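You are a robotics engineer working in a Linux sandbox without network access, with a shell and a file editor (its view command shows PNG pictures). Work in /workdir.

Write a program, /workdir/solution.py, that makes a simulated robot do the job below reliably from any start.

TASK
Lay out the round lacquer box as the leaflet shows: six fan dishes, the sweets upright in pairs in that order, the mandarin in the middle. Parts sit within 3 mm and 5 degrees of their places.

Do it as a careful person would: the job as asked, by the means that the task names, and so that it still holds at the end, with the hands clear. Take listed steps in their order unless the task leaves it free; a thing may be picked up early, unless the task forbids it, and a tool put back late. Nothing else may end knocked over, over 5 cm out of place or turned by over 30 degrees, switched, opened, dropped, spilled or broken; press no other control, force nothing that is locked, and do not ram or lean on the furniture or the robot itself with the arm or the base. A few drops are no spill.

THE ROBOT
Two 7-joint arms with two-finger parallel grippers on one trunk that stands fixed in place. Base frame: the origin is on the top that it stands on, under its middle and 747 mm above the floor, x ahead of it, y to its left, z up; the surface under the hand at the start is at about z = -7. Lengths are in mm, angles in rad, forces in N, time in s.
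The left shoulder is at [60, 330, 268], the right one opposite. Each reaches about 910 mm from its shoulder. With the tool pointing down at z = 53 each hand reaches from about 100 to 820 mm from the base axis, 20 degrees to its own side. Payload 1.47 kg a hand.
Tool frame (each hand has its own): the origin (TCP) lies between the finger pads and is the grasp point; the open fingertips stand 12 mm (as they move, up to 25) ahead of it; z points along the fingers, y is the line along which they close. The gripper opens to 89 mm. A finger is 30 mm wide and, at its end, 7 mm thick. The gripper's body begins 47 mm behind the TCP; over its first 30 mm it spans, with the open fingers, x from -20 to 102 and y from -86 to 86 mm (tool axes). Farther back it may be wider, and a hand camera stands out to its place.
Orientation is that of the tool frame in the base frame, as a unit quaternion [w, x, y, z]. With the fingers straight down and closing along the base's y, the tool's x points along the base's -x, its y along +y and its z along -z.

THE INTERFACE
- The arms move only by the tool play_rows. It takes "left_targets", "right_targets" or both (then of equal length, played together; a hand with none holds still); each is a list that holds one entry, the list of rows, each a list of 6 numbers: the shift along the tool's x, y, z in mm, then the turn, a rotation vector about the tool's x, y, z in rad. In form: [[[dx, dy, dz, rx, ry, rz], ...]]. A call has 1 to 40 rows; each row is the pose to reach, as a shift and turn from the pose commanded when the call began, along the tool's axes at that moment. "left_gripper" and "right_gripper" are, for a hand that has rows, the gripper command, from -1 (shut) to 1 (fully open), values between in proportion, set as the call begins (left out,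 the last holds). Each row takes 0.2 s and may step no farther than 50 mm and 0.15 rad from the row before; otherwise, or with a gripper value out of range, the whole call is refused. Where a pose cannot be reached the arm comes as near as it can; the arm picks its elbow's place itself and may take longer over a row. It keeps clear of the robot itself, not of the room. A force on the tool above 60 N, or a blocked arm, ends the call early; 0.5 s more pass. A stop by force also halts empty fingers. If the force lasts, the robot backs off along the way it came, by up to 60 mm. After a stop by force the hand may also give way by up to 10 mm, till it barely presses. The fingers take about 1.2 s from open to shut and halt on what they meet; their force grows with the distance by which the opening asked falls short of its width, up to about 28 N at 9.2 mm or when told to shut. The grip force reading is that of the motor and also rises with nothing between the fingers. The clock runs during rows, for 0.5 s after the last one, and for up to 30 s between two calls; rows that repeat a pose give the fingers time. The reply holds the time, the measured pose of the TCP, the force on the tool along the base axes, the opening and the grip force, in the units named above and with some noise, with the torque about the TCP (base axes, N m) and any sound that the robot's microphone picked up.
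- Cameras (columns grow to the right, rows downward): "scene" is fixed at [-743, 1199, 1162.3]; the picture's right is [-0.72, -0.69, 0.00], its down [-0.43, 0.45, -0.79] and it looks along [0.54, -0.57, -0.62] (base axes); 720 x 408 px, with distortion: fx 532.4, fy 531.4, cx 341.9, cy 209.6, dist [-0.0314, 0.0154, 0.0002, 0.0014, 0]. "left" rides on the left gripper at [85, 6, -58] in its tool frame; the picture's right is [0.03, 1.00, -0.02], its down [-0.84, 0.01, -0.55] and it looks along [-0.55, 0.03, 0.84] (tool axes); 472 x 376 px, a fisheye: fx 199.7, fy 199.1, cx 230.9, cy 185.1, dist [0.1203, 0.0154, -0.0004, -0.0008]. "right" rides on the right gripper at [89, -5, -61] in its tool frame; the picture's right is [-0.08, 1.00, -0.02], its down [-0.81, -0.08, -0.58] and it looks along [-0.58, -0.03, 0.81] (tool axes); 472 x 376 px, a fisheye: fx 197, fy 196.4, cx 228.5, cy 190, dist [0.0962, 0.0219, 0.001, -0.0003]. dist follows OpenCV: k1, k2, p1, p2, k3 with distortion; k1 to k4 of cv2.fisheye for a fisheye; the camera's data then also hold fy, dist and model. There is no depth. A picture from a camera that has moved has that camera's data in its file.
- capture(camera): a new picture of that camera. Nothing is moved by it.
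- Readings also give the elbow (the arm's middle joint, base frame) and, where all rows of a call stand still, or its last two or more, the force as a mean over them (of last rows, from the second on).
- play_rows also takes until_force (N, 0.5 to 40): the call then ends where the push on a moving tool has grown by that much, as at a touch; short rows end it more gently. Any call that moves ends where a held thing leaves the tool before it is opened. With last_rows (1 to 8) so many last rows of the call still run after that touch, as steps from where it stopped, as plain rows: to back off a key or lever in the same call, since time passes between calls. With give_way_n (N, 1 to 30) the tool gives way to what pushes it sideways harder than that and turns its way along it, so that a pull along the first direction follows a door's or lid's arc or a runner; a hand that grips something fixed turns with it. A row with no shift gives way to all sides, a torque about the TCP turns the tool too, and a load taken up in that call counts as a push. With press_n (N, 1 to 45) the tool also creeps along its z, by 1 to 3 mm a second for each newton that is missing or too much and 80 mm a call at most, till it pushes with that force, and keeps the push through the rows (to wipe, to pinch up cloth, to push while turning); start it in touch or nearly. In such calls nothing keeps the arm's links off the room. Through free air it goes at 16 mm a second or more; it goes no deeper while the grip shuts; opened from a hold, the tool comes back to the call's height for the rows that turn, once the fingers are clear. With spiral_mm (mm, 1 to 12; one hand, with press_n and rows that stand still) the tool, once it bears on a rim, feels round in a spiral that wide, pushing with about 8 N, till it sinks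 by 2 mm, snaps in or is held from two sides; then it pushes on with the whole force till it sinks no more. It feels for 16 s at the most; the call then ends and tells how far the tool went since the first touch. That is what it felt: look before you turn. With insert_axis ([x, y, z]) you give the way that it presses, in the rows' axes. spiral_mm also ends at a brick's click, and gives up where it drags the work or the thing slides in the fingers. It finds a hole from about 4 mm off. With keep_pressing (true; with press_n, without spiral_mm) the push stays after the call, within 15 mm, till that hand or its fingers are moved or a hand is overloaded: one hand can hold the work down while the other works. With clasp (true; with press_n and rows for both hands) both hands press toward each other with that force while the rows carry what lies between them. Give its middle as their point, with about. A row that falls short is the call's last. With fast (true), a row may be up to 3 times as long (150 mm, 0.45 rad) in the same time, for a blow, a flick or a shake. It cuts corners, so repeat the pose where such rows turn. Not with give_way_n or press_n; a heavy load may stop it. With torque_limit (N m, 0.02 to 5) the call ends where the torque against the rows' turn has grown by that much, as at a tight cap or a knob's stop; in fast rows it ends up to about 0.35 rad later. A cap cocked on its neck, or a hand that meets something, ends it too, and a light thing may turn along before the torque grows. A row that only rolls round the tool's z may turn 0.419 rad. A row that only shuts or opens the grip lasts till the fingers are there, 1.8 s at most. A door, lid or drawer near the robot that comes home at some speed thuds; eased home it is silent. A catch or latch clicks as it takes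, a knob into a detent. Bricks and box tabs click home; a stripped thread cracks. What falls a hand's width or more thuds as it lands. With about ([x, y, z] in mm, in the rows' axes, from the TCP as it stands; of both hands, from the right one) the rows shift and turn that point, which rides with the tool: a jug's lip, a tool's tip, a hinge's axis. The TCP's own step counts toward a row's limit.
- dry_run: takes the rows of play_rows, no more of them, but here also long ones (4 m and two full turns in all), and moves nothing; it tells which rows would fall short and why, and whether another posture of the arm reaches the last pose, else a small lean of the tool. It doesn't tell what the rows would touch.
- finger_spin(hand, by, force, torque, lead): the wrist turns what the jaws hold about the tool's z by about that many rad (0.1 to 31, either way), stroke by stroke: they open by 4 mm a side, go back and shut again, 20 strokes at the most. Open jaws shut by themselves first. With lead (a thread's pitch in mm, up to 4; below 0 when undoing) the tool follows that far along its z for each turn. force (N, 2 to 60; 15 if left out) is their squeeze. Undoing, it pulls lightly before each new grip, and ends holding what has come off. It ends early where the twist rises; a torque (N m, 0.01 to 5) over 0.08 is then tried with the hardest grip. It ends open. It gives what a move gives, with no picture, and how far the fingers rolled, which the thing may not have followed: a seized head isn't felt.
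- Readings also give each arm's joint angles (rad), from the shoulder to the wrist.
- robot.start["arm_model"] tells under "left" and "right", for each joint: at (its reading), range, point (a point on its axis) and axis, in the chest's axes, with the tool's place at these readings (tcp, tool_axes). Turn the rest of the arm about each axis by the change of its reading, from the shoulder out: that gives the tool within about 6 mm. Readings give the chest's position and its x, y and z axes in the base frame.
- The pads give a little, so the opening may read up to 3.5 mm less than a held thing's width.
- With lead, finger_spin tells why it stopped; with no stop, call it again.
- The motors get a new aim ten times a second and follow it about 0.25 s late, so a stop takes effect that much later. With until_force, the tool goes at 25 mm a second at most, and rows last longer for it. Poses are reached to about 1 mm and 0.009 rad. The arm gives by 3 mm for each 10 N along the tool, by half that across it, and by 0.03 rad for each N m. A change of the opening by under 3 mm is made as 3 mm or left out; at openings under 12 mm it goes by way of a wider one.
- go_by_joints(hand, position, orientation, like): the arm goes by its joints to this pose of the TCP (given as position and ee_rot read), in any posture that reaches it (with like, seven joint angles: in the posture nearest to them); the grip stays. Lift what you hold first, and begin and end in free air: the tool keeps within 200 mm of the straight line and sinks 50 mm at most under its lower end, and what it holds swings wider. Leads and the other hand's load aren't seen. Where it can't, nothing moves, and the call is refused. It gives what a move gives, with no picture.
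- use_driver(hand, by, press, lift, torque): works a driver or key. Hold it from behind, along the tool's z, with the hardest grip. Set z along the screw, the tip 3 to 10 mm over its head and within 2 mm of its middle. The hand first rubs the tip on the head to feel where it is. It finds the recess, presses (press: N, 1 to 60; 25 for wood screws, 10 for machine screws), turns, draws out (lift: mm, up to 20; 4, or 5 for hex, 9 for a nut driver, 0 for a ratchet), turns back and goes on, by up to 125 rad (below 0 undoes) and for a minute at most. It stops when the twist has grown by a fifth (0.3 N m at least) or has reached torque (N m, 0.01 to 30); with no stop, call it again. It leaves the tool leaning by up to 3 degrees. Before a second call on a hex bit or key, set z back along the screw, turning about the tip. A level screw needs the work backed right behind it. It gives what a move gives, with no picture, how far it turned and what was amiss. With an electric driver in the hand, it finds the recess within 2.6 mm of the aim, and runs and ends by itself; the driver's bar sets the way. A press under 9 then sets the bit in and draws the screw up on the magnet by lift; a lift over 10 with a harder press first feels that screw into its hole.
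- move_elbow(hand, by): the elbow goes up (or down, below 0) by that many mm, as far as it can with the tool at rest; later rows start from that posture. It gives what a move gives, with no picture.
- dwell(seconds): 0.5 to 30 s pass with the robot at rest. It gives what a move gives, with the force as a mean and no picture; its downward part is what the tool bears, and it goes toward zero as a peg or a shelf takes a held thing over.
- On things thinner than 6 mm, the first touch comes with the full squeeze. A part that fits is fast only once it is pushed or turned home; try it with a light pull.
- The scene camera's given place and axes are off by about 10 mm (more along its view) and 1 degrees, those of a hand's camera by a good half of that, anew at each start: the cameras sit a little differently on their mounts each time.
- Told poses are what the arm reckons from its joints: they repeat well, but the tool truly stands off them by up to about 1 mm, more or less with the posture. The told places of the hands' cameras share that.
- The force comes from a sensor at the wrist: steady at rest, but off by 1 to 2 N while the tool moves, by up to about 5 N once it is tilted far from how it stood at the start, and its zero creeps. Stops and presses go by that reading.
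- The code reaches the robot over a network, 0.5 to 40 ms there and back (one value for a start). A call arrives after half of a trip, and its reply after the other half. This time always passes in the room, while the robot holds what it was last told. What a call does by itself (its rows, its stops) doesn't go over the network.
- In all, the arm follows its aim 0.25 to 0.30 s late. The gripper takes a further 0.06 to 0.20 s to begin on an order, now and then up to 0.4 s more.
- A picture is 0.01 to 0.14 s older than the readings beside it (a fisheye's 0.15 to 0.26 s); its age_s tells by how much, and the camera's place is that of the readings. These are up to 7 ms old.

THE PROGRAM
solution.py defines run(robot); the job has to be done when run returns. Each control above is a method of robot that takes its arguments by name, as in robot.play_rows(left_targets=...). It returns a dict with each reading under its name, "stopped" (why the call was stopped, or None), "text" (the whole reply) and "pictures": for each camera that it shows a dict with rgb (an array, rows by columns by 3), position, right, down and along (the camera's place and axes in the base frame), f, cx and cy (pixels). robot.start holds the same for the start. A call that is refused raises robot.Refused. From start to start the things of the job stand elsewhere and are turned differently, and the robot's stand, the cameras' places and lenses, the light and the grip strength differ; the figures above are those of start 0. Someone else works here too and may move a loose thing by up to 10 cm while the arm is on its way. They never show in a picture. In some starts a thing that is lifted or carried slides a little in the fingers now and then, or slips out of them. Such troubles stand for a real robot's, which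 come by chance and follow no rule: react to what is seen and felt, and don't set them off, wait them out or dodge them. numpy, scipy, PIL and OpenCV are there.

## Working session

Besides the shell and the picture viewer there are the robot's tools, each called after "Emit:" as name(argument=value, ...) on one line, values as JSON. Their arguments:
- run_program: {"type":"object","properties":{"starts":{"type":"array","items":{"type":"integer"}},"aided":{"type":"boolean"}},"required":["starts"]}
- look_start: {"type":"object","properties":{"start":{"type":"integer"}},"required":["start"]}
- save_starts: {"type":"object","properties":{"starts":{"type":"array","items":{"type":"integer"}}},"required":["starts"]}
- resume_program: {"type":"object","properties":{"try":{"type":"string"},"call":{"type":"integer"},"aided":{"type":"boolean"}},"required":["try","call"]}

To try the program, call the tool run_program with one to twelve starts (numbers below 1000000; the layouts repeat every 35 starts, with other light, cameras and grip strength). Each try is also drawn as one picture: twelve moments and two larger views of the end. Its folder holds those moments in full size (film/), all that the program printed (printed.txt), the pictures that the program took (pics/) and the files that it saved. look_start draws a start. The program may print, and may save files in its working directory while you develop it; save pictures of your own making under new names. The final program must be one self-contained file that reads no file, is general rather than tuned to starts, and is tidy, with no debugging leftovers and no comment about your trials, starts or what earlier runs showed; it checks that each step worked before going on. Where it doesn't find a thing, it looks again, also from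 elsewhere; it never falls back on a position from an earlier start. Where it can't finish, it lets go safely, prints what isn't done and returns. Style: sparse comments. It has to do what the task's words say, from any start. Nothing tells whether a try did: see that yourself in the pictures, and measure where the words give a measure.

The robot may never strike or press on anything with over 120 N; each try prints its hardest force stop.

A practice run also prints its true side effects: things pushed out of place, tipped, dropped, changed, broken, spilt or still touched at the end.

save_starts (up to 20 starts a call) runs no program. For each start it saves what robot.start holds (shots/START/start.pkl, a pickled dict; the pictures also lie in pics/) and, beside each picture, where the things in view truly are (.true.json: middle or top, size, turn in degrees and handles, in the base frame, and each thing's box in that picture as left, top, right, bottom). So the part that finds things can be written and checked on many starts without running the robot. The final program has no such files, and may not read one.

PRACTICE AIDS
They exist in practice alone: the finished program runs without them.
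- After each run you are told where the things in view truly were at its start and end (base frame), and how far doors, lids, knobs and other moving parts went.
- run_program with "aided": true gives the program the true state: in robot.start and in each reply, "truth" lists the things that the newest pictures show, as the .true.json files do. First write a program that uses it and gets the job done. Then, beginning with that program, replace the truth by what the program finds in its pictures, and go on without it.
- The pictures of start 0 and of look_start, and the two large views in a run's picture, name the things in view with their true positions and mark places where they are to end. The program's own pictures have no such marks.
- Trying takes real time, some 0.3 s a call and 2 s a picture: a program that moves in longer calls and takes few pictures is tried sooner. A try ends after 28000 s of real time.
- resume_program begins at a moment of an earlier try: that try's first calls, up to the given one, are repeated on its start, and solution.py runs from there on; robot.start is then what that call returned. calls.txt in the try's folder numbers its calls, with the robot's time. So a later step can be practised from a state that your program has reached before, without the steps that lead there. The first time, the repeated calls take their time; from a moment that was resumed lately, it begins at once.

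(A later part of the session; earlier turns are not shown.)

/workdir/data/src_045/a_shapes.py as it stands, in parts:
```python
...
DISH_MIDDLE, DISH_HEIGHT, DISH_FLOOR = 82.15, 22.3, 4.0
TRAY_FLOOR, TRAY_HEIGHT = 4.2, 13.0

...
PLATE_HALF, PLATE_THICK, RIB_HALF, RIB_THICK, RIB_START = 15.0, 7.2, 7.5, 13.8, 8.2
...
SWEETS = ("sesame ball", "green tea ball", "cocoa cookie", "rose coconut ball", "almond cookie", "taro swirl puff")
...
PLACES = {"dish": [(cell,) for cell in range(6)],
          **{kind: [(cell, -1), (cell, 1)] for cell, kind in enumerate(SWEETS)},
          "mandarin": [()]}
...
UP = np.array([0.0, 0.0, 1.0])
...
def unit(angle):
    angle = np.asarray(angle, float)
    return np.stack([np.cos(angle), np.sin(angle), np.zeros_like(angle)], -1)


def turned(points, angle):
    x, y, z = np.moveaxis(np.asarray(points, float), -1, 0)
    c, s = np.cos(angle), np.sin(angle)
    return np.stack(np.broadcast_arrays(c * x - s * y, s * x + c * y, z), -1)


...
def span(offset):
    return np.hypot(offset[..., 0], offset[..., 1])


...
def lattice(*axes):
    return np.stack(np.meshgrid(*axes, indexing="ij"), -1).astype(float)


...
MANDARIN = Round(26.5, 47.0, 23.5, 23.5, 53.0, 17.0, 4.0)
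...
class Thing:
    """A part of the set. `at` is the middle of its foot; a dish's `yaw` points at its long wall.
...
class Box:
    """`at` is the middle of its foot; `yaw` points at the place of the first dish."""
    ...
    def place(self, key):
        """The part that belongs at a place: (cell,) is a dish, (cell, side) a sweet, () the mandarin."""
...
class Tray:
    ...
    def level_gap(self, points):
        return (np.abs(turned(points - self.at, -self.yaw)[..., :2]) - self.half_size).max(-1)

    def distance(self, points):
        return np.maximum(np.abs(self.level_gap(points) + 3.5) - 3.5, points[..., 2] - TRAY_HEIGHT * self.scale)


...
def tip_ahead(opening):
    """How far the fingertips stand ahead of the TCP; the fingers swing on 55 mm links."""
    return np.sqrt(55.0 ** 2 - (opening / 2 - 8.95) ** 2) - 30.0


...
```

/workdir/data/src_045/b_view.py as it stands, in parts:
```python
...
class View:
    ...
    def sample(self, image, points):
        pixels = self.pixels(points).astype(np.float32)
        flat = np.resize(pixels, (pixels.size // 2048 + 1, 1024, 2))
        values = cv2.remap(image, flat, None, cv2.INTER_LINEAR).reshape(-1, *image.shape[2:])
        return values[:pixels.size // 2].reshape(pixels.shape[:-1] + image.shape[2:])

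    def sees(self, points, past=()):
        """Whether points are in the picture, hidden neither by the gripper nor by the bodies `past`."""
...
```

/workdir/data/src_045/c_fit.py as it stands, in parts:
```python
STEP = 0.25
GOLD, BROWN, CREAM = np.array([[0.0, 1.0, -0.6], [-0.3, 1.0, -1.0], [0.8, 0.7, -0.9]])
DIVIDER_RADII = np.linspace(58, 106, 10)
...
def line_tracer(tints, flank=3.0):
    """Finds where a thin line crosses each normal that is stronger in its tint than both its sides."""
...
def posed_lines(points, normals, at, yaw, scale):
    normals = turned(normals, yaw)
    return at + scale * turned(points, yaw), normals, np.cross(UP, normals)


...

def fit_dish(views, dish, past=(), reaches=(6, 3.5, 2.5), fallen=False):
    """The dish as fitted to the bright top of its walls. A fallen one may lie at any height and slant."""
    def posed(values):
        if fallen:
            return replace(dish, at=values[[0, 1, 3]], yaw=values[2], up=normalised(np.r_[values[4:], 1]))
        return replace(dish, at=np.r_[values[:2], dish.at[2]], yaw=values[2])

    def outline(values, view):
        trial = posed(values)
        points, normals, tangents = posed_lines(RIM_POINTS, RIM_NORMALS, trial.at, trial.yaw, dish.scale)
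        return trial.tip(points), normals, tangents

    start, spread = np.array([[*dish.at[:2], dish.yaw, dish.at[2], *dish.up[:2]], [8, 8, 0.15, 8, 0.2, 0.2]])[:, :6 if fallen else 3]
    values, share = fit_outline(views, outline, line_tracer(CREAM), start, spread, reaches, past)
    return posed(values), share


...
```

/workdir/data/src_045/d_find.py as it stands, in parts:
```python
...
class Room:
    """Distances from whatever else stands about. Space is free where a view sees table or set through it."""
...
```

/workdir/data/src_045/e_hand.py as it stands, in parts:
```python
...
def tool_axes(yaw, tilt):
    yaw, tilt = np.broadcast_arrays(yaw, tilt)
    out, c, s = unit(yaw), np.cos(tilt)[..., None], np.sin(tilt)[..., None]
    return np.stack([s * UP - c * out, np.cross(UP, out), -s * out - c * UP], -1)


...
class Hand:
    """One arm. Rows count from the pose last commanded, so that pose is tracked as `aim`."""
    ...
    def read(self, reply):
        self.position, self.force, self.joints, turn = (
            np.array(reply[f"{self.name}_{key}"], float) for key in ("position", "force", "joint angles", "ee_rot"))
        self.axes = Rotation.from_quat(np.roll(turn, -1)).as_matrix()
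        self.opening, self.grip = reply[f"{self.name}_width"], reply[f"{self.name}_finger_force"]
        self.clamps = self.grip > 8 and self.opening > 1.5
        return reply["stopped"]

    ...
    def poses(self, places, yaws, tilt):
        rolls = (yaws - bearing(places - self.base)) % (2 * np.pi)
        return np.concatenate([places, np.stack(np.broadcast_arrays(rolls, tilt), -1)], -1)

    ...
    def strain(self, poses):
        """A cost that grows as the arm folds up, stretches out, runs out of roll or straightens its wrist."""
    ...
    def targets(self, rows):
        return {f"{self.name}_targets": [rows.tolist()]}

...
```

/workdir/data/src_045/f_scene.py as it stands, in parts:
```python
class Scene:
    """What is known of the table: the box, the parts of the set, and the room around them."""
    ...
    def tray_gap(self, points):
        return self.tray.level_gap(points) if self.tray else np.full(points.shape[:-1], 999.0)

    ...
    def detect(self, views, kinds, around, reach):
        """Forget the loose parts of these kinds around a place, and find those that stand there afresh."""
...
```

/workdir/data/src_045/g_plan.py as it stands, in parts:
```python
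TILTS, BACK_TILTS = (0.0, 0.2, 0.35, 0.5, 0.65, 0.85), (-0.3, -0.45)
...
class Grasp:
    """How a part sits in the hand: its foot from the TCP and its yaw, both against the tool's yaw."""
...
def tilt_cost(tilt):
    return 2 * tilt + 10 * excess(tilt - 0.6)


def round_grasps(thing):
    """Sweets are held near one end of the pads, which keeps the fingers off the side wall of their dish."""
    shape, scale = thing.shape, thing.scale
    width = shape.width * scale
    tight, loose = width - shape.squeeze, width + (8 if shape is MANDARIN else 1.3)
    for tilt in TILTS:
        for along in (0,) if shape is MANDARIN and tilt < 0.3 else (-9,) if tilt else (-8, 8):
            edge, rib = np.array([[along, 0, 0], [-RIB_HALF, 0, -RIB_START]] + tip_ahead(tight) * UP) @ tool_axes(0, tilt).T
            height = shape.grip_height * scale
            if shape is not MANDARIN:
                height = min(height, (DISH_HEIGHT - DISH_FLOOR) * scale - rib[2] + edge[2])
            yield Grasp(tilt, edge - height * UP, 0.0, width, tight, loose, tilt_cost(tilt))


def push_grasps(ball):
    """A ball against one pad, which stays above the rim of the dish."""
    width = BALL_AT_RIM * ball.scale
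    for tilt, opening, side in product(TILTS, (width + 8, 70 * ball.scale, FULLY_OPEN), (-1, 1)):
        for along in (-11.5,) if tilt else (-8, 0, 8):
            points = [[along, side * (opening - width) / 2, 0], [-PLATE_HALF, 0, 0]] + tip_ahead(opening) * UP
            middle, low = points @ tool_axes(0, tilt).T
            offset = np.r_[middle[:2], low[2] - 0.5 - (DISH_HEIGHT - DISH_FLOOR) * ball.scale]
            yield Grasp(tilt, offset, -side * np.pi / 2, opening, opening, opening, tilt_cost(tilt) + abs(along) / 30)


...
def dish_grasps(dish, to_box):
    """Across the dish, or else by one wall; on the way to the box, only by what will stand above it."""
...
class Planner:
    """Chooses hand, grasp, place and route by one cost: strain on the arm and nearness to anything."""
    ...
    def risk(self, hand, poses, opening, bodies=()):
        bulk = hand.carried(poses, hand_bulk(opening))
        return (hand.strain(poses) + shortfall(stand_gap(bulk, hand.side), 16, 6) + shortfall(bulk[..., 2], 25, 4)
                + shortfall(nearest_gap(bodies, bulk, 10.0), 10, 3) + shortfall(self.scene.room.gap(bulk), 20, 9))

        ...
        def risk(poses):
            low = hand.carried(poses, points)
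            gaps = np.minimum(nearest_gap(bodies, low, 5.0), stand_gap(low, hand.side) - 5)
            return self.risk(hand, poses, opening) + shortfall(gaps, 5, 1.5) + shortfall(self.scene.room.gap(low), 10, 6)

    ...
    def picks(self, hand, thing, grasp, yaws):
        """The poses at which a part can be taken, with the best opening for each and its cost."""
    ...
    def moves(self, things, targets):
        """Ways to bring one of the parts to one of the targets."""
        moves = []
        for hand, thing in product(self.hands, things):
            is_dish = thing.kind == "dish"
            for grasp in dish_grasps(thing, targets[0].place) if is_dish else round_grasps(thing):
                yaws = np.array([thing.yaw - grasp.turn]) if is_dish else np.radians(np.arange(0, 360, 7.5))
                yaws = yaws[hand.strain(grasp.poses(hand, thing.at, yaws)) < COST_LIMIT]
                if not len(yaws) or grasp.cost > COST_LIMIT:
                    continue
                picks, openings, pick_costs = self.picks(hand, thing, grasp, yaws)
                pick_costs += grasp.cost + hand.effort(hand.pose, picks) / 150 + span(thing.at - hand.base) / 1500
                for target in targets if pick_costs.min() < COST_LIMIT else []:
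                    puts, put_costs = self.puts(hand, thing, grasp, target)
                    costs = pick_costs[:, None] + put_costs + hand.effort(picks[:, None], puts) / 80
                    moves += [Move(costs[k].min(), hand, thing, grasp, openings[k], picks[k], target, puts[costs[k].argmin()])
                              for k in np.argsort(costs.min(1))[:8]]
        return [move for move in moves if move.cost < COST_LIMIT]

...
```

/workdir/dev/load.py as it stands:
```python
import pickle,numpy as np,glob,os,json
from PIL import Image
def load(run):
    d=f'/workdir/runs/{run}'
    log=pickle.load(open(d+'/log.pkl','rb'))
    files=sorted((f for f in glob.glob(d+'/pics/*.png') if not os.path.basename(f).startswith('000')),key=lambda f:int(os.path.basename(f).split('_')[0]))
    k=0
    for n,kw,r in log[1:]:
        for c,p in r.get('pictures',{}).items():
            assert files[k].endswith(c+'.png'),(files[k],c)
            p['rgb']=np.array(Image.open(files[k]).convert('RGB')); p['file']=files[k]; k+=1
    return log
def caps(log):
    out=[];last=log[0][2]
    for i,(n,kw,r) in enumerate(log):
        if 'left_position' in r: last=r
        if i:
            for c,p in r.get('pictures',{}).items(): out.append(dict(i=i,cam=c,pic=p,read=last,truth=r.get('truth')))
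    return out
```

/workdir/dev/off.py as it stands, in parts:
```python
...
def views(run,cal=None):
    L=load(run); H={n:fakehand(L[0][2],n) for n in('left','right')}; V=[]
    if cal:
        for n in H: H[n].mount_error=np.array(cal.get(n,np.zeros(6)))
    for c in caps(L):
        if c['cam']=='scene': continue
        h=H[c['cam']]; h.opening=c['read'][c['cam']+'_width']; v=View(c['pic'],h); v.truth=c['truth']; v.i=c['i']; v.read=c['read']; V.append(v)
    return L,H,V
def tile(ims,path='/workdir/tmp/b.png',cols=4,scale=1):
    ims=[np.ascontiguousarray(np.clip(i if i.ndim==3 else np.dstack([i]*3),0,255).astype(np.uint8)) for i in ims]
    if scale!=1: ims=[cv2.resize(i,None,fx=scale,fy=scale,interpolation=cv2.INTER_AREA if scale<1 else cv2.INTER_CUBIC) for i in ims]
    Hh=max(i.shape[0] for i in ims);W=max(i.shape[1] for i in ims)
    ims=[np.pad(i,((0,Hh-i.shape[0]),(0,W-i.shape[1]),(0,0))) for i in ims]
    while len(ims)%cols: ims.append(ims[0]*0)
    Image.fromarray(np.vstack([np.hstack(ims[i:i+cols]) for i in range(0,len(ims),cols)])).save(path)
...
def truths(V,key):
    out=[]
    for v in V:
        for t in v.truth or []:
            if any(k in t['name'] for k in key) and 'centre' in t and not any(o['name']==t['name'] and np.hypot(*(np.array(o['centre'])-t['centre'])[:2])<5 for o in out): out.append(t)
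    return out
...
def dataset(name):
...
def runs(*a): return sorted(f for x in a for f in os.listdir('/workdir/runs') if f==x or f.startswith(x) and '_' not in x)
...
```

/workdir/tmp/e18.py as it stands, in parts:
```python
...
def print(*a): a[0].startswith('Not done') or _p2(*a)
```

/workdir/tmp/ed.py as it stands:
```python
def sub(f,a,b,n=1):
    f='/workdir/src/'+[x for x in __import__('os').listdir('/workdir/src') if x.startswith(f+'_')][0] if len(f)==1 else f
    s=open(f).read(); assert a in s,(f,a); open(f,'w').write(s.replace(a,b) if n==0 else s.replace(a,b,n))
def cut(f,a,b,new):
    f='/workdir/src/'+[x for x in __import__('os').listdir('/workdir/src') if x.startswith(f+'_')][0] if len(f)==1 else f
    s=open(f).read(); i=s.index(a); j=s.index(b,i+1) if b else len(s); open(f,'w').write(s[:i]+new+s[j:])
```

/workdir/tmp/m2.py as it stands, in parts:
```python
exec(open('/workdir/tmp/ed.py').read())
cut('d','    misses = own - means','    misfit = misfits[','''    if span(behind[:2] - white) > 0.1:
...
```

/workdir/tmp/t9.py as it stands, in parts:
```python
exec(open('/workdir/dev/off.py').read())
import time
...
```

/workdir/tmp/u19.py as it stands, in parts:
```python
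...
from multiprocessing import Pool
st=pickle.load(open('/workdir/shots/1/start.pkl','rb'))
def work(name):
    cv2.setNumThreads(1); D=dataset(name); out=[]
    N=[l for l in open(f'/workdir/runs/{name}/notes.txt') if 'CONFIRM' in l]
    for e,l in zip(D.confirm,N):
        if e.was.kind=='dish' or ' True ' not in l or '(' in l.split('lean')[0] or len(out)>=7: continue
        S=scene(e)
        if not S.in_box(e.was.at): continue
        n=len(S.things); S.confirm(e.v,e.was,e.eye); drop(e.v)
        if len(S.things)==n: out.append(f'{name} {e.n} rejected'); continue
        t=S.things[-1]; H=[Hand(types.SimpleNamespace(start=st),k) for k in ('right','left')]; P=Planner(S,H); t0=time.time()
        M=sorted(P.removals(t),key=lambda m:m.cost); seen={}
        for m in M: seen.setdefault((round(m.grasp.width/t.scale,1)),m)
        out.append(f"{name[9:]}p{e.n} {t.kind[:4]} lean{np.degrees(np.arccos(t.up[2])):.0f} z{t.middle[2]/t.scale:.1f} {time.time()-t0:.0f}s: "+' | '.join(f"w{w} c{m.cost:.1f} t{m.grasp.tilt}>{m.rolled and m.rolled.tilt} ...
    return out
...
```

View /workdir/tmp/b.png

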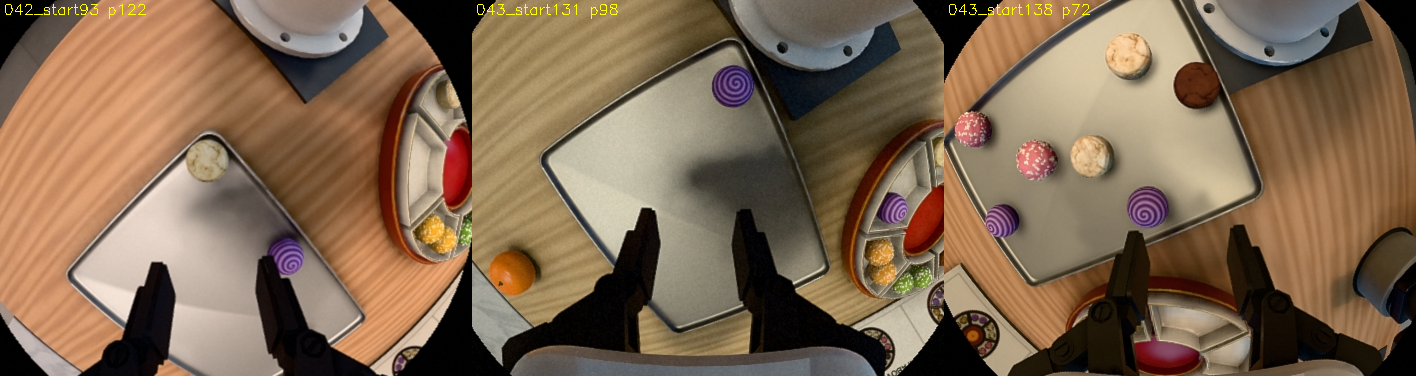

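```bash
cd /workdir && sed -n 1,14p tmp/t9.py | cut -c1-260; cat > tmp/g1.py <<'E'
exec(open('/workdir/dev/off.py').read())
# one scene per layout (box, tray, room, sweets) -> tmp/scenes.pkl
import os
out={}
for name in runs('034','035','036','039','042','043','044')[::-1]:
    k=int(name.split('start')[1])%35
    if k in out or not os.path.exists(f'/workdir/runs/{name}/notes.txt'): continue
    t=open(f'/workdir/runs/{name}/notes.txt').read()
    if 'SABOT' in t or t.count('mount')!=6: continue
    try:
        D=dataset(name); d=[e for e in D.detect if e.kind[0]=='dish'][0]; e=[e for e in D.detect if len(e.kind)>1][0]
        S=Scene(); S.box=e.box; S.tray=e.past[0]; S.things=e.things; S.room=S.first_room=Room(d.v,S.covered); S.first_yaw=S.box.yaw
        S.detect(e.v,SWEETS,S.tray.at,170)
    except Exception as x: print(name,repr(x)); continue
    out[k]=dict(box=vars(S.box),tray=vars(S.tray),things=[vars(t) for t in S.things],field=S.room.field.astype(np.float32)); print(k,name,len(S.things),end='; ',flush=True)
pickle.dump(out,open('/workdir/tmp/scenes.pkl','wb')); print(sorted(set(range(35))-set(out)))
E
timeout 570 python tmp/g1.py
```

```text
exec(open('/workdir/dev/off.py').read())
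import time
def scene(e):
    S=Scene(); S.box=e.box; S.tray=e.past[0]; S.things=[replace(t,up=np.array(getattr(t,'up',UP))) for t in e.things]; S.white=e.white; S.room=types.SimpleNamespace(gap=lambda p:np.full(p.shape[:-1],99.0)); S.first_room=S.room; return S
if __name__=='__main__':
  for name in ('034_start20','034_start31'):
    D=dataset(name)
    for e in D.detect:
        if e.kind!='dish' and e.reach==150:
            S=scene(e); t=time.time(); G=S.guesses(e.v,e.kind,e.around,170)
            print(name,e.n,e.kind[:5],e.around,f'{time.time()-t:.1f}',[f'{g.at[:2].round()} {g.belief:.2f} {unlikeness(e.v,g,S.white):.1f}' for g in G[:4]],[(t['centre'][:2],t['tilt']) for t in e.v[0].truth if e.kind in t['name']])
30 044_start170 19; 29 044_start169 19; 18 044_start158 19; 16 044_start156 19; 13 044_start153 19; 11 044_start151 19; 8 044_start148 19; 6 044_start146 19; 3 044_start143 19; 1 044_start141 19; 0 044_start140 19; 33 043_start138 19; 32 043_start137 19; 28 043_start133 19; 26 043_start131 19; 10 043_start115 19; 5 043_start110 19; 4 043_start109 19; 2 043_start107 19; 23 042_start93 19; 22 042_start92 19; 21 042_start91 19; 20 042_start90 19; 19 042_start89 18; 17 042_start87 19; 15 042_start85 19; 14 042_start84 19; 12 042_start82 19; 31 039_start66 19; 27 039_start62 19; 24 039_start59 19; 34 039_start34 19; 035_start25 IndexError('list index out of range')
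034_start25 IndexError('list index out of range')
[7, 9, 25]
```

```bash
cd /workdir && python - <<'E'
exec(open('tmp/ed.py').read())
cut('g','def round_grasps','def push_grasps','''def round_grasps(thing, to_box):
    """Sweets are held near one end of the pads, which keeps the fingers off the side wall of their dish.

    On the way to a free spot they may also be held by the pads' corners, which then stay above the rim of the tray.
    """
    shape, scale = thing.shape, thing.scale
    width = shape.width * scale
    tight, loose = width - shape.squeeze, width + (8 if shape is MANDARIN else 1.3)
    for tilt in TILTS:
        for along in (0,) if shape is MANDARIN and tilt < 0.3 else (-9,) if tilt else (-8, 8):
            edge, rib = np.array([[along, 0, 0], [-RIB_HALF, 0, -RIB_START]] + tip_ahead(tight) * UP) @ tool_axes(0, tilt).T
            height = shape.grip_height * scale
            if shape is not MANDARIN:
                height = min(height, (DISH_HEIGHT - DISH_FLOOR) * scale - rib[2] + edge[2])
            yield Grasp(tilt, edge - height * UP, 0.0, width, tight, loose, tilt_cost(tilt))
        if tilt and shape is not MANDARIN and not to_box:
            corner = tool_axes(0, tilt) @ [-PLATE_HALF, 0, tip_ahead(tight)]
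            offset = corner - [1.2 / np.tan(2 * tilt), 0, (TRAY_HEIGHT - TRAY_FLOOR) * scale + 0.3]
            yield Grasp(tilt, offset, 0.0, width, tight, loose, tilt_cost(tilt) + 1)


''')
sub('g',"dish_grasps(thing, targets[0].place) if is_dish else round_grasps(thing):","(dish_grasps if is_dish else round_grasps)(thing, targets[0].place):")
E
grep -n "round_grasps" src/*.py
cat > tmp/g2.py <<'E'
exec(open('/workdir/dev/off.py').read())
from multiprocessing import Pool
st=pickle.load(open('/workdir/shots/1/start.pkl','rb')); SC=pickle.load(open('/workdir/tmp/scenes.pkl','rb'))
def scene(k):
    d=SC[k]; S=Scene(); S.box=Box(**d['box']); S.tray=Tray(**d['tray']); S.room=S.first_room=Room.__new__(Room); S.room.field=d['field']; S.first_yaw=S.box.yaw
    S.things=[Thing(**t) for t in d['things'] if t['kind']!='dish']+[S.box.place(key) for key in PLACES['dish']]
    H=[Hand(types.SimpleNamespace(start=st),k) for k in ('right','left')]
    return S,Planner(S,H)
def best(P,t,to_box):
    b=(99,)
    for h in P.hands:
        for g in round_grasps(t,to_box):
            y=np.radians(np.arange(0,360,7.5)); y=y[h.strain(g.poses(h,t.at,y))<14]
            if len(y) and g.cost<b[0]:
                p,o,c=P.picks(h,t,g,y); i=c.argmin(); b=min(b,(c[i]+g.cost,h.name[0],g.tilt,round(p[i,3],1),round(float(h.strain(p[i])),1),round(float(P.risk(h,p[i:i+1],g.width+14)[0]),1),g.cost>tilt_cost(g.tilt)))
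    return b
def fm(b): return '%.1f'%b[0]+' '+' '.join(map(str,b[1:]))
def work(k):
    S,P=scene(k); out=[]; gaps=[]
    for kind in SWEETS:
        for t in S.loose(kind):
            a=best(P,t,True); gaps.append(S.tray_gap(t.at)/t.scale)
            if a[0]>4: out.append(f'{k} {kind[:5]} r{min(span(t.at-h.base) for h in P.hands):.0f} gap{S.tray_gap(t.at):.0f} old {fm(a)} | new {fm(best(P,t,False))}')
        S.things=[t for t in S.things if t.kind!=kind]
    return out,max(gaps)
if __name__=='__main__':
    with Pool(2) as p: R=p.map(work,sorted(SC),1)
    print('\n'.join(sum((r[0] for r in R),[]))); print(np.sort([r[1] for r in R]).round())
E
time python tmp/g2.py
```

```text
src/g_plan.py:49:def round_grasps(thing, to_box):
src/g_plan.py:341:            for grasp in (dish_grasps if is_dish else round_grasps)(thing, targets[0].place):
1 green r127 gap-18 old 5.1 r 0.5 0.9 0.0 0.0 False | new 2.6 r 0.5 5.4 0.0 0.6 True
1 rose  r115 gap-33 old 4.2 r 0.85 5.8 0.0 0.0 False | new 4.2 r 0.85 5.8 0.0 0.0 False
23 almon r172 gap-20 old 10.6 r 0.2 0.5 3.7 3.7 False | new 1.7 r 0.35 5.9 0.0 0.0 True
26 taro  r97 gap-24 old 15.7 r 0.85 6.1 3.1 3.2 False | new 15.7 r 0.85 6.1 3.1 3.2 False
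31 rose  r108 gap-26 old 5.9 r 0.85 0.3 0.0 0.0 False | new 5.9 r 0.85 0.3 0.0 0.0 False
33 cocoa r101 gap-3 old 8.6 l 0.85 2.1 0.0 3.1 False | new 8.6 l 0.85 2.1 0.0 3.1 False
[-29. -28. -26. -26. -26. -24. -24. -23. -23. -23. -23. -22. -22. -22. -21. -21. -21. -21. -21. -21. -21. -20. -20. -20. -19. -18. -18. -18. -17. -17. -16.  -3.]
real	0m5.912s
user	0m10.885s
sys	0m0.167s
```

```bash
cd /workdir && sed -n 1,122p src/d_find.py; python - <<'E'
import pickle,numpy as np
SC=pickle.load(open('/workdir/tmp/scenes.pkl','rb'))
print('; '.join(f"{k} {(d['tray']['half_size']/d['tray']['scale']).round().astype(int)} {d['tray']['scale']:.2f}" for k,d in sorted(SC.items())))
E
```

```text
CELL = 4.0
TABLE_LOW, TABLE_HIGH = np.array([-100.0, -1100.0]), np.array([800.0, 900.0])


def level_grid(height, low=TABLE_LOW, high=TABLE_HIGH, step=CELL):
    return lattice(np.arange(low[0], high[0], step), np.arange(low[1], high[1], step), [height])[:, :, 0]


def on_map(table_map, points):
    cells = np.moveaxis((points[..., :2] - TABLE_LOW) / CELL, -1, 0)
    return ndimage.map_coordinates(table_map, cells.reshape(2, -1), order=1).reshape(cells.shape[1:])


def blur(image, sigma):
    return cv2.GaussianBlur(image.astype(np.float32), (0, 0), sigma)


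def patch(reach):
    steps = np.arange(-reach, reach + 1)
    return lattice(steps, steps, [0])[:, :, 0]


def mean_over(image, weights):
    return cv2.filter2D(image.astype(np.float32), -1, (weights / weights.sum()).astype(np.float32))


def summits(score, apart, least):
    """The cells at which a score peaks, best first."""
    tops = cv2.dilate(score, (span(patch(apart)) <= apart).astype(np.uint8))
    return sorted(map(tuple, np.argwhere((score == tops) & (score > least))), key=lambda cell: -score[cell])


def find_box(views, scale=1.0):
    """Where the table shows a red rim with a red middle, or None."""
    grid = level_grid(0.7 * BOX_HEIGHT)
    red = weight = 0
    for view in views:
        trust = view.sees(grid) * view.steepness(grid) ** 6
        red, weight = red + trust * (view.sample(view.chroma, grid)[..., 0] > 0.7), weight + trust
    red, radius = red / (weight + 0.003), span(patch(40)) * CELL / scale
    score = mean_over(red, radius < 42) + mean_over(red, abs(radius - 113) < 5) - 2 * mean_over(red, abs(radius - 135) < 9)
    cells = summits(score, 30, 0.6)
    return grid[cells[0]] * [1, 1, 0] if cells else None


def box_spots(views, box, lines):
    """The places near its old one at which the lines of the box stand out most."""
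    grid, votes = level_grid(0, box.at - 130, box.at + 130, 2.5), 0
    points, across, _ = posed_lines(*lines[:2], 0, box.yaw, box.scale)
    for view, (point, normal, tint) in product(views, list(zip(points, across, lines[2]))[::2]):
        left, middle, right = (view.sample(view.rgb, grid + point + k * normal) @ tint for k in (-4, 0, 4))
        votes = votes + np.clip(middle - np.maximum(left, right), 0, 15)
    return [grid[cell] for cell in summits(blur(votes, 0.7), 6, 0)[:3]]


def wood_chroma(views, box):
    around = box.at + np.array([140, 160, 180, 200])[:, None, None] * box.scale * CIRCLE
    seen = np.concatenate([view.sample(view.chroma, around)[view.sees(around)] for view in views])[:, :2]
    stray = span(seen - np.median(seen, 0))
    return np.median(seen[stray <= np.median(stray)], 0)


def unlike_wood(difference):
    """Wood in the shade is darker and more yellow, which counts for little."""
    paler, pinker, lighter = np.moveaxis(turned(difference, -2.05), -1, 0)
    return np.hypot(np.maximum(paler, -paler / 3), pinker) + 0.2 * excess(lighter - 0.1) + excess(-0.6 - lighter)


def against_wood(view, grid):
    """The picture laid flat: its colour less that of the wood nearby, and how far to trust it."""
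    trust = view.sees(grid) * excess(view.steepness(grid)) ** 6
    colour = view.colour(grid)
    coarse = blur(colour, 1)[::2, ::2]
    wood = coarse * [0, 0, 1]
    for _ in range(10):
        bare = ndimage.binary_erosion((trust[::2, ::2] > 0.002) & (unlike_wood(coarse - wood) < 0.065))[..., None]
        wood = blur(coarse * bare, 10) / (blur(bare, 10)[..., None] + [0.002, 0.002, 1e-5])
        wood = (blur(coarse * bare, 3) + 0.03 * wood) / (blur(bare, 3)[..., None] + 0.03)
    return colour - cv2.resize(wood, colour.shape[1::-1]), trust


def wood_seen(views, grid):
    """Where each view shows wood, and where they do on the whole."""
    differences, trusts = zip(*(against_wood(view, grid) for view in views))
    woods = unlike_wood(np.array(differences)) < 0.11
    return woods, ((woods * trusts).sum(0) + 6e-5) / (sum(trusts) + 1e-4)


def largest_patch(mask):
    patches, _ = ndimage.label(ndimage.binary_opening(mask, span(patch(2)) <= 2))
    return patches == np.bincount(patches[patches > 0], minlength=2).argmax()


def find_tray(views, box):
    """The largest patch near the box that has wood along four square sides, or None."""
    grid = level_grid(TRAY_HEIGHT * box.scale)
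    wood = wood_seen(views, grid)[1]
    wood[(span(grid - box.at) < BOX_RADIUS * box.scale + 4) | (stand_gap(grid * [1, 1, 0]) < 6)] = 0.6
    depth = CELL * ndimage.distance_transform_edt(~largest_patch(wood > 0.5))
    steps, best = np.arange(40.0, 230), (1.6, None)
    for cell in summits(blur(depth, 5) * (depth < 135) * (span(grid - box.at) < 550), 25, 55):
        for yaw in np.radians(np.arange(-45, 45, 0.75)):
            lines = turned(lattice(steps, np.arange(-72, 73, 6), [0])[:, :, 0], yaw + np.pi / 2 * np.arange(4)[:, None, None])
            shares = on_map(wood, grid[cell] + lines).mean(2)
            edges = shares[:, 6:] - np.maximum.accumulate(shares, 1)[:, :-6]
            if edges.max(1).sum() > best[0] and edges.max(1).min() > 0.15:
                ahead, behind = steps[edges.argmax(1) + 3].reshape(2, 2)
                at = grid[cell] * [1, 1, 0] + turned(np.r_[ahead - behind, 0] / 2, yaw)
                best = edges.max(1).sum(), Tray(at, yaw, box.scale, (ahead + behind) / 2)
    return best[1]


def height_limit(ground):
    """How high things can be that hide the table: wide ones are boards that lean back, the others are small."""
    row = np.arange(len(ground))[:, None]
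    front, back = np.maximum.accumulate(ground * row), np.logical_or.accumulate(ground[::-1])[::-1]
    hidden = ~ground & (front > 0)
    board = ndimage.binary_dilation(ndimage.binary_opening(hidden, np.ones((1, 50))), iterations=12, mask=hidden)
    radius = CELL * ndimage.maximum_filter(ndimage.distance_transform_edt(hidden & back), 13)
    return np.where(board, 12 + 1.9 * CELL * (row - front), np.clip(4.5 * radius - 10, 0, 115) * hidden)


0 [123 100] 1.06; 1 [129  95] 1.06; 2 [154 105] 0.93; 3 [131 110] 1.02; 4 [160 117] 0.93; 5 [148 113] 0.94; 6 [138 119] 0.94; 8 [134 100] 1.01; 10 [130  94] 1.05; 11 [135  95] 1.04; 12 [139 112] 1.01; 13 [132 105] 0.98; 14 [134 107] 1.00; 15 [149 116] 0.94; 16 [141 111] 0.94; 17 [138 101] 0.99; 18 [146 112] 0.94; 19 [147 103] 0.94; 20 [133 112] 1.00; 21 [144 114] 0.98; 22 [133  96] 1.02; 23 [146 107] 1.00; 24 [135 109] 0.97; 26 [129 105] 0.96; 27 [142 114] 0.98; 28 [122  94] 1.04; 29 [136 109] 0.97; 30 [140 113] 0.92; 31 [142 100] 1.02; 32 [137 107] 0.92; 33 [125  96] 1.03; 34 [132 100] 1.05
```

```bash
cd /workdir && cat > tmp/g3.py <<'E'
exec(open('/workdir/dev/off.py').read())
ims=[]
for name in sys.argv[1:]:
    D=dataset(name); e=[e for e in D.detect if len(e.kind)>1][0]; T=e.past[0]
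    G=T.at+turned(lattice(np.arange(-180,180,1.25),np.arange(-140,140,1.25),[TRAY_HEIGHT*T.scale])[:,:,0],T.yaw)
    v=max(e.v,key=lambda v:v.sees(G).mean()); im=v.sample(v.rgb,G); im[(np.abs(T.level_gap(G))<0.63)&((np.indices(G.shape[:2]).sum(0)//6)%2==0)]=(255,0,0); im=np.ascontiguousarray(np.clip(im,0,255).astype(np.uint8)); cv2.putText(im,name[9:],(3,14),0,0.5,(255,255,0),1); ims.append(im)
tile(ims,cols=8)
E
python tmp/g3.py $(cd runs; ls -d 043* 044*)
```

```text
(no output)
```

View /workdir/tmp/b.png

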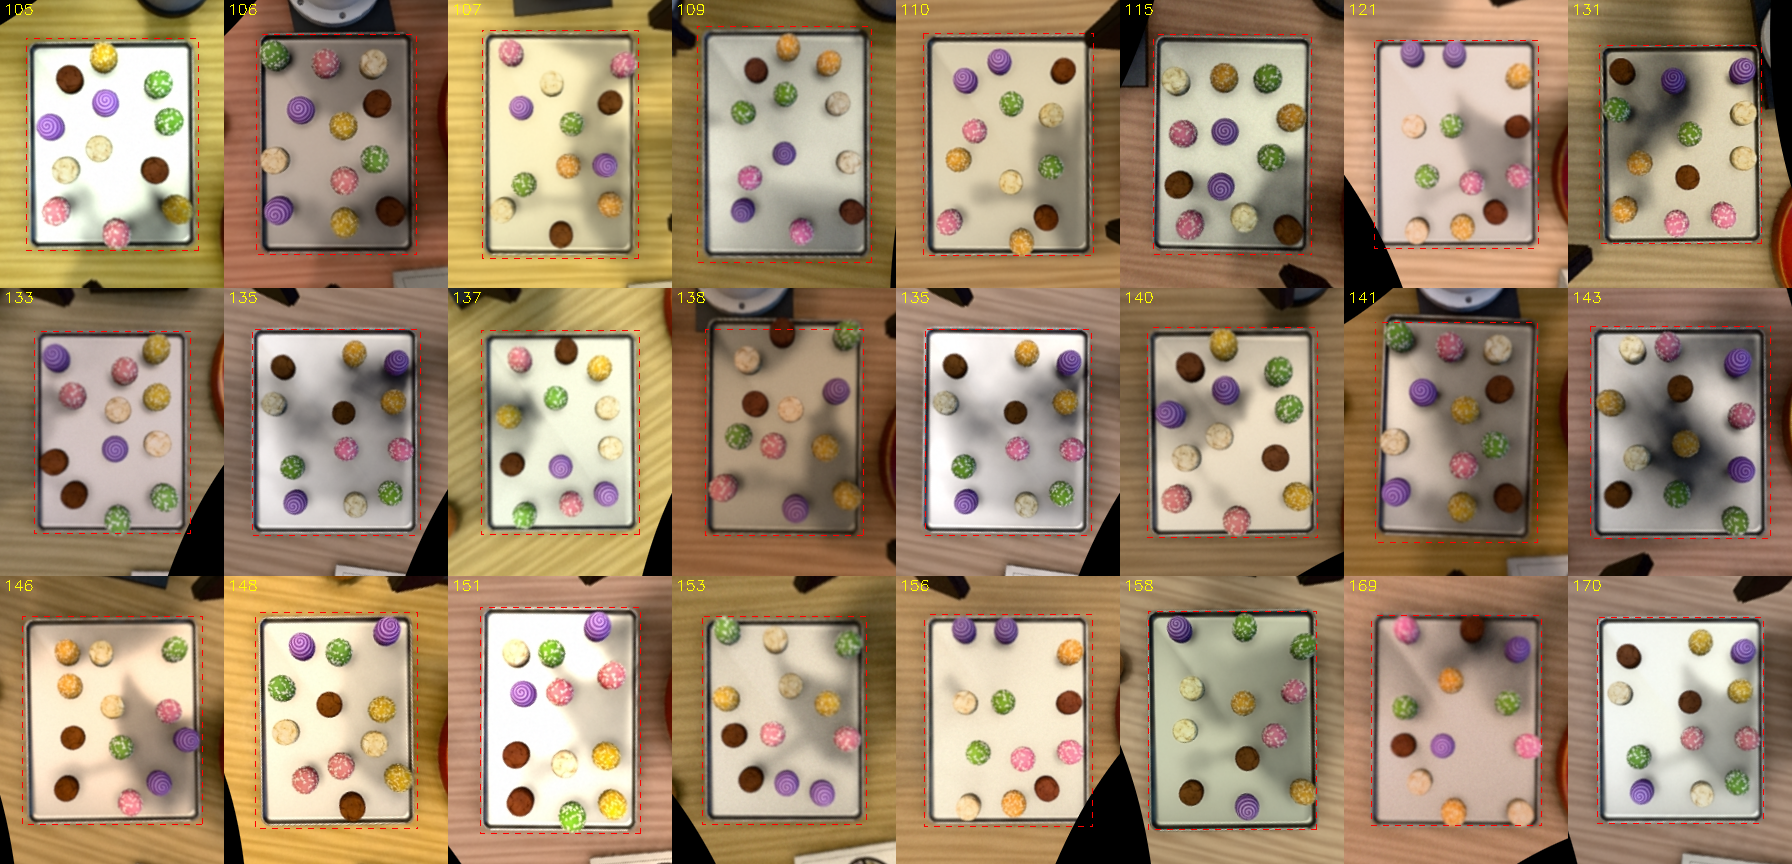

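```bash
cd /workdir && python - <<'E'
exec(open('tmp/ed.py').read())
sub('a',"TRAY_FLOOR, TRAY_HEIGHT = 4.2, 13.0","TRAY_FLOOR, TRAY_HEIGHT, TRAY_WALL = 4.2, 13.0, 6.0")
sub('a',"np.abs(self.level_gap(points) + 3.5) - 3.5,","np.abs(self.level_gap(points) + TRAY_WALL / 2) - TRAY_WALL / 2,")
sub('c',"GOLD, BROWN, CREAM = np.array([[0.0, 1.0, -0.6], [-0.3, 1.0, -1.0], [0.8, 0.7, -0.9]])","GOLD, BROWN, CREAM, DARK = np.array([[0.0, 1.0, -0.6], [-0.3, 1.0, -1.0], [0.8, 0.7, -0.9], [-0.2, -0.2, 0.0]])")
sub('c',"def fit_dish(",'''def fit_tray(views, tray):
    """The tray as fitted to the dark top of its rim, if that shows."""
    sides = unit(np.pi / 2 * np.repeat(np.arange(4), 15))
    rim = sides + np.tile(np.linspace(-0.85, 0.85, 15), 4)[:, None] * np.cross(UP, sides)

    def outline(values, view):
        at = np.r_[values[:2], TRAY_HEIGHT * tray.scale]
        return posed_lines(rim * np.r_[values[3:] - TRAY_WALL / 2, 0], sides, at, values[2], 1.0)

    start = np.r_[tray.at[:2], tray.yaw, tray.half_size]
    values, share = fit_outline(views, outline, line_tracer(DARK, 5.0), start, [10, 10, 0.05, 10, 10], (18, 10, 5, 3))
    return Tray(np.r_[values[:2], 0], values[2], tray.scale, values[3:]) if share > 0.6 else tray


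def fit_dish(''')
E
grep -n "def best_views" -A4 src/*.py
cat > tmp/g3.py <<'E'
exec(open('/workdir/dev/off.py').read())
ims=[]; _f=fit_outline; SH=[]
def fit_outline(*a,**k):
    r=_f(*a,**k); SH.append(r[1]); return r
for name in sys.argv[1:]:
    D=dataset(name); e=[e for e in D.detect if len(e.kind)>1][0]; d=[e for e in D.detect if e.kind[0]=='dish'][0]
    A=fit_tray(d.v,e.past[0]); T=fit_tray(e.v,A)
    C=lambda T:(T.at+turned(np.array([[1,1,0],[1,-1,0],[-1,1,0],[-1,-1,0]])*np.r_[T.half_size,0],T.yaw))
    sw=np.array([t['centre'] for t in truths(D.views[:25],['ball','cookie','puff'])])
    print(name[4:],np.round(SH[-2:],2),'%.1f'%span(C(A)-C(T)).max(),T.half_size.round(1),'s%.2f'%T.scale,'nearest %.1f'%(T.level_gap(sw).max()+16*T.scale))
    G=T.at+turned(lattice(np.arange(-180,180,1.25),np.arange(-140,140,1.25),[TRAY_HEIGHT*T.scale])[:,:,0],T.yaw)
    v=max(e.v,key=lambda v:v.sees(G).mean()); im=v.sample(v.rgb,G); im[(np.abs(T.level_gap(G))<0.63)&((np.indices(G.shape[:2]).sum(0)//6)%2==0)]=(255,0,0); im=np.ascontiguousarray(np.clip(im,0,255).astype(np.uint8)); cv2.putText(im,name[9:],(3,14),0,0.5,(255,255,0),1); ims.append(im)
tile(ims,cols=8)
E
python tmp/g3.py $(cd runs; ls -d 042* 043* 044*)
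```

```text
src/b_view.py:85:def best_views(views, at, count=2):
src/b_view.py-86-    return sorted(views, key=lambda view: -view.worth(at))[:count]
src/b_view.py-87-
src/b_view.py-88-
start82 [0.65 0.98] 11.2 [135.2 106.4] s1.01 nearest -1.7
start83 [0.73 0.92] 8.1 [124.2  97.1] s0.97 nearest 2.3
start84 [0.6  0.96] 10.2 [129.8 101. ] s1.00 nearest -2.7
start85 [0.72 1.  ] 8.4 [135.6 104.2] s0.94 nearest -6.7
start86 [0.69 0.96] 8.1 [127.9  99.3] s0.94 nearest -7.5
start87 [0.65 0.98] 11.0 [130.8  93.1] s0.99 nearest -2.1
start88 [0.64 0.94] 7.8 [135.9 103.1] s0.94 nearest -0.6
start89 [0.69 0.92] 5.8 [134.9  94.4] s0.94 nearest -4.9
start90 [0.68 0.95] 10.6 [129.6 106.5] s1.00 nearest -2.7
start91 [0.65 0.99] 11.7 [136.  107.6] s0.98 nearest -8.4
start92 [0.65 0.89] 8.0 [130.   92.4] s1.02 nearest -0.5
start93 [0.56 0.98] 8.6 [140.2 102.4] s1.00 nearest 0.2
start105 [0.72 0.92] 2.9 [127.2 101.9] s1.07 nearest -1.6
start106 [0.58 0.96] 7.1 [135.5  94.1] s1.06 nearest -3.4
start107 [0.75 1.  ] 10.4 [137.5  93. ] s0.93 nearest 0.8
start109 [0.6  0.99] 3.2 [140.9 102.4] s0.93 nearest -6.0
start110 [0.51 0.97] 6.6 [135.2 101.3] s0.94 nearest -1.6
start115 [0.6 1. ] 6.5 [132.6  95.6] s1.05 nearest -7.1
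start121 [0.74 0.97] 8.8 [127.9  99.2] s0.94 nearest -6.4
start131 [0.47 0.93] 6.9 [122.   97.3] s0.96 nearest -3.7
start133 [0.57 0.95] 7.2 [124.   92.9] s1.04 nearest 1.0
start135 [0.54 0.99] 6.2 [126.5 101.4] s0.91 nearest -6.7
start137 [0.63 0.98] 11.3 [122.3  93.1] s0.92 nearest -6.7
start138 [0.58 0.88] 13.2 [133.2  94.9] s1.03 nearest 0.7
start135 [0.59 0.78] 6.0 [126.8 102. ] s0.92 nearest -6.5
start140 [0.62 0.93] 2.6 [126.9 101.5] s1.06 nearest -0.8
start141 [0.59 0.95] 16.0 [135.7  94. ] s1.06 nearest 0.0
start143 [0.68 0.98] 12.1 [129.4 106.7] s1.02 nearest -5.3
start146 [0.6  0.98] 11.3 [125.9 106.3] s0.94 nearest -11.4
start148 [0.64 0.96] 10.8 [128.9  94.6] s1.01 nearest -3.8
start151 [0.51 0.98] 7.1 [137.4  95.4] s1.04 nearest -0.6
start153 [0.71 0.92] 7.5 [124.5  97.2] s0.98 nearest 1.1
start156 [0.71 0.95] 9.0 [127.9  99.2] s0.94 nearest -7.6
start158 [0.81 0.91] 7.8 [135.5 102.8] s0.94 nearest 0.6
start169 [0.55 0.91] 3.8 [131.1 103.5] s0.97 nearest 0.5
start170 [0.75 1.  ] 9.5 [127.  101.9] s0.92 nearest -7.0
```

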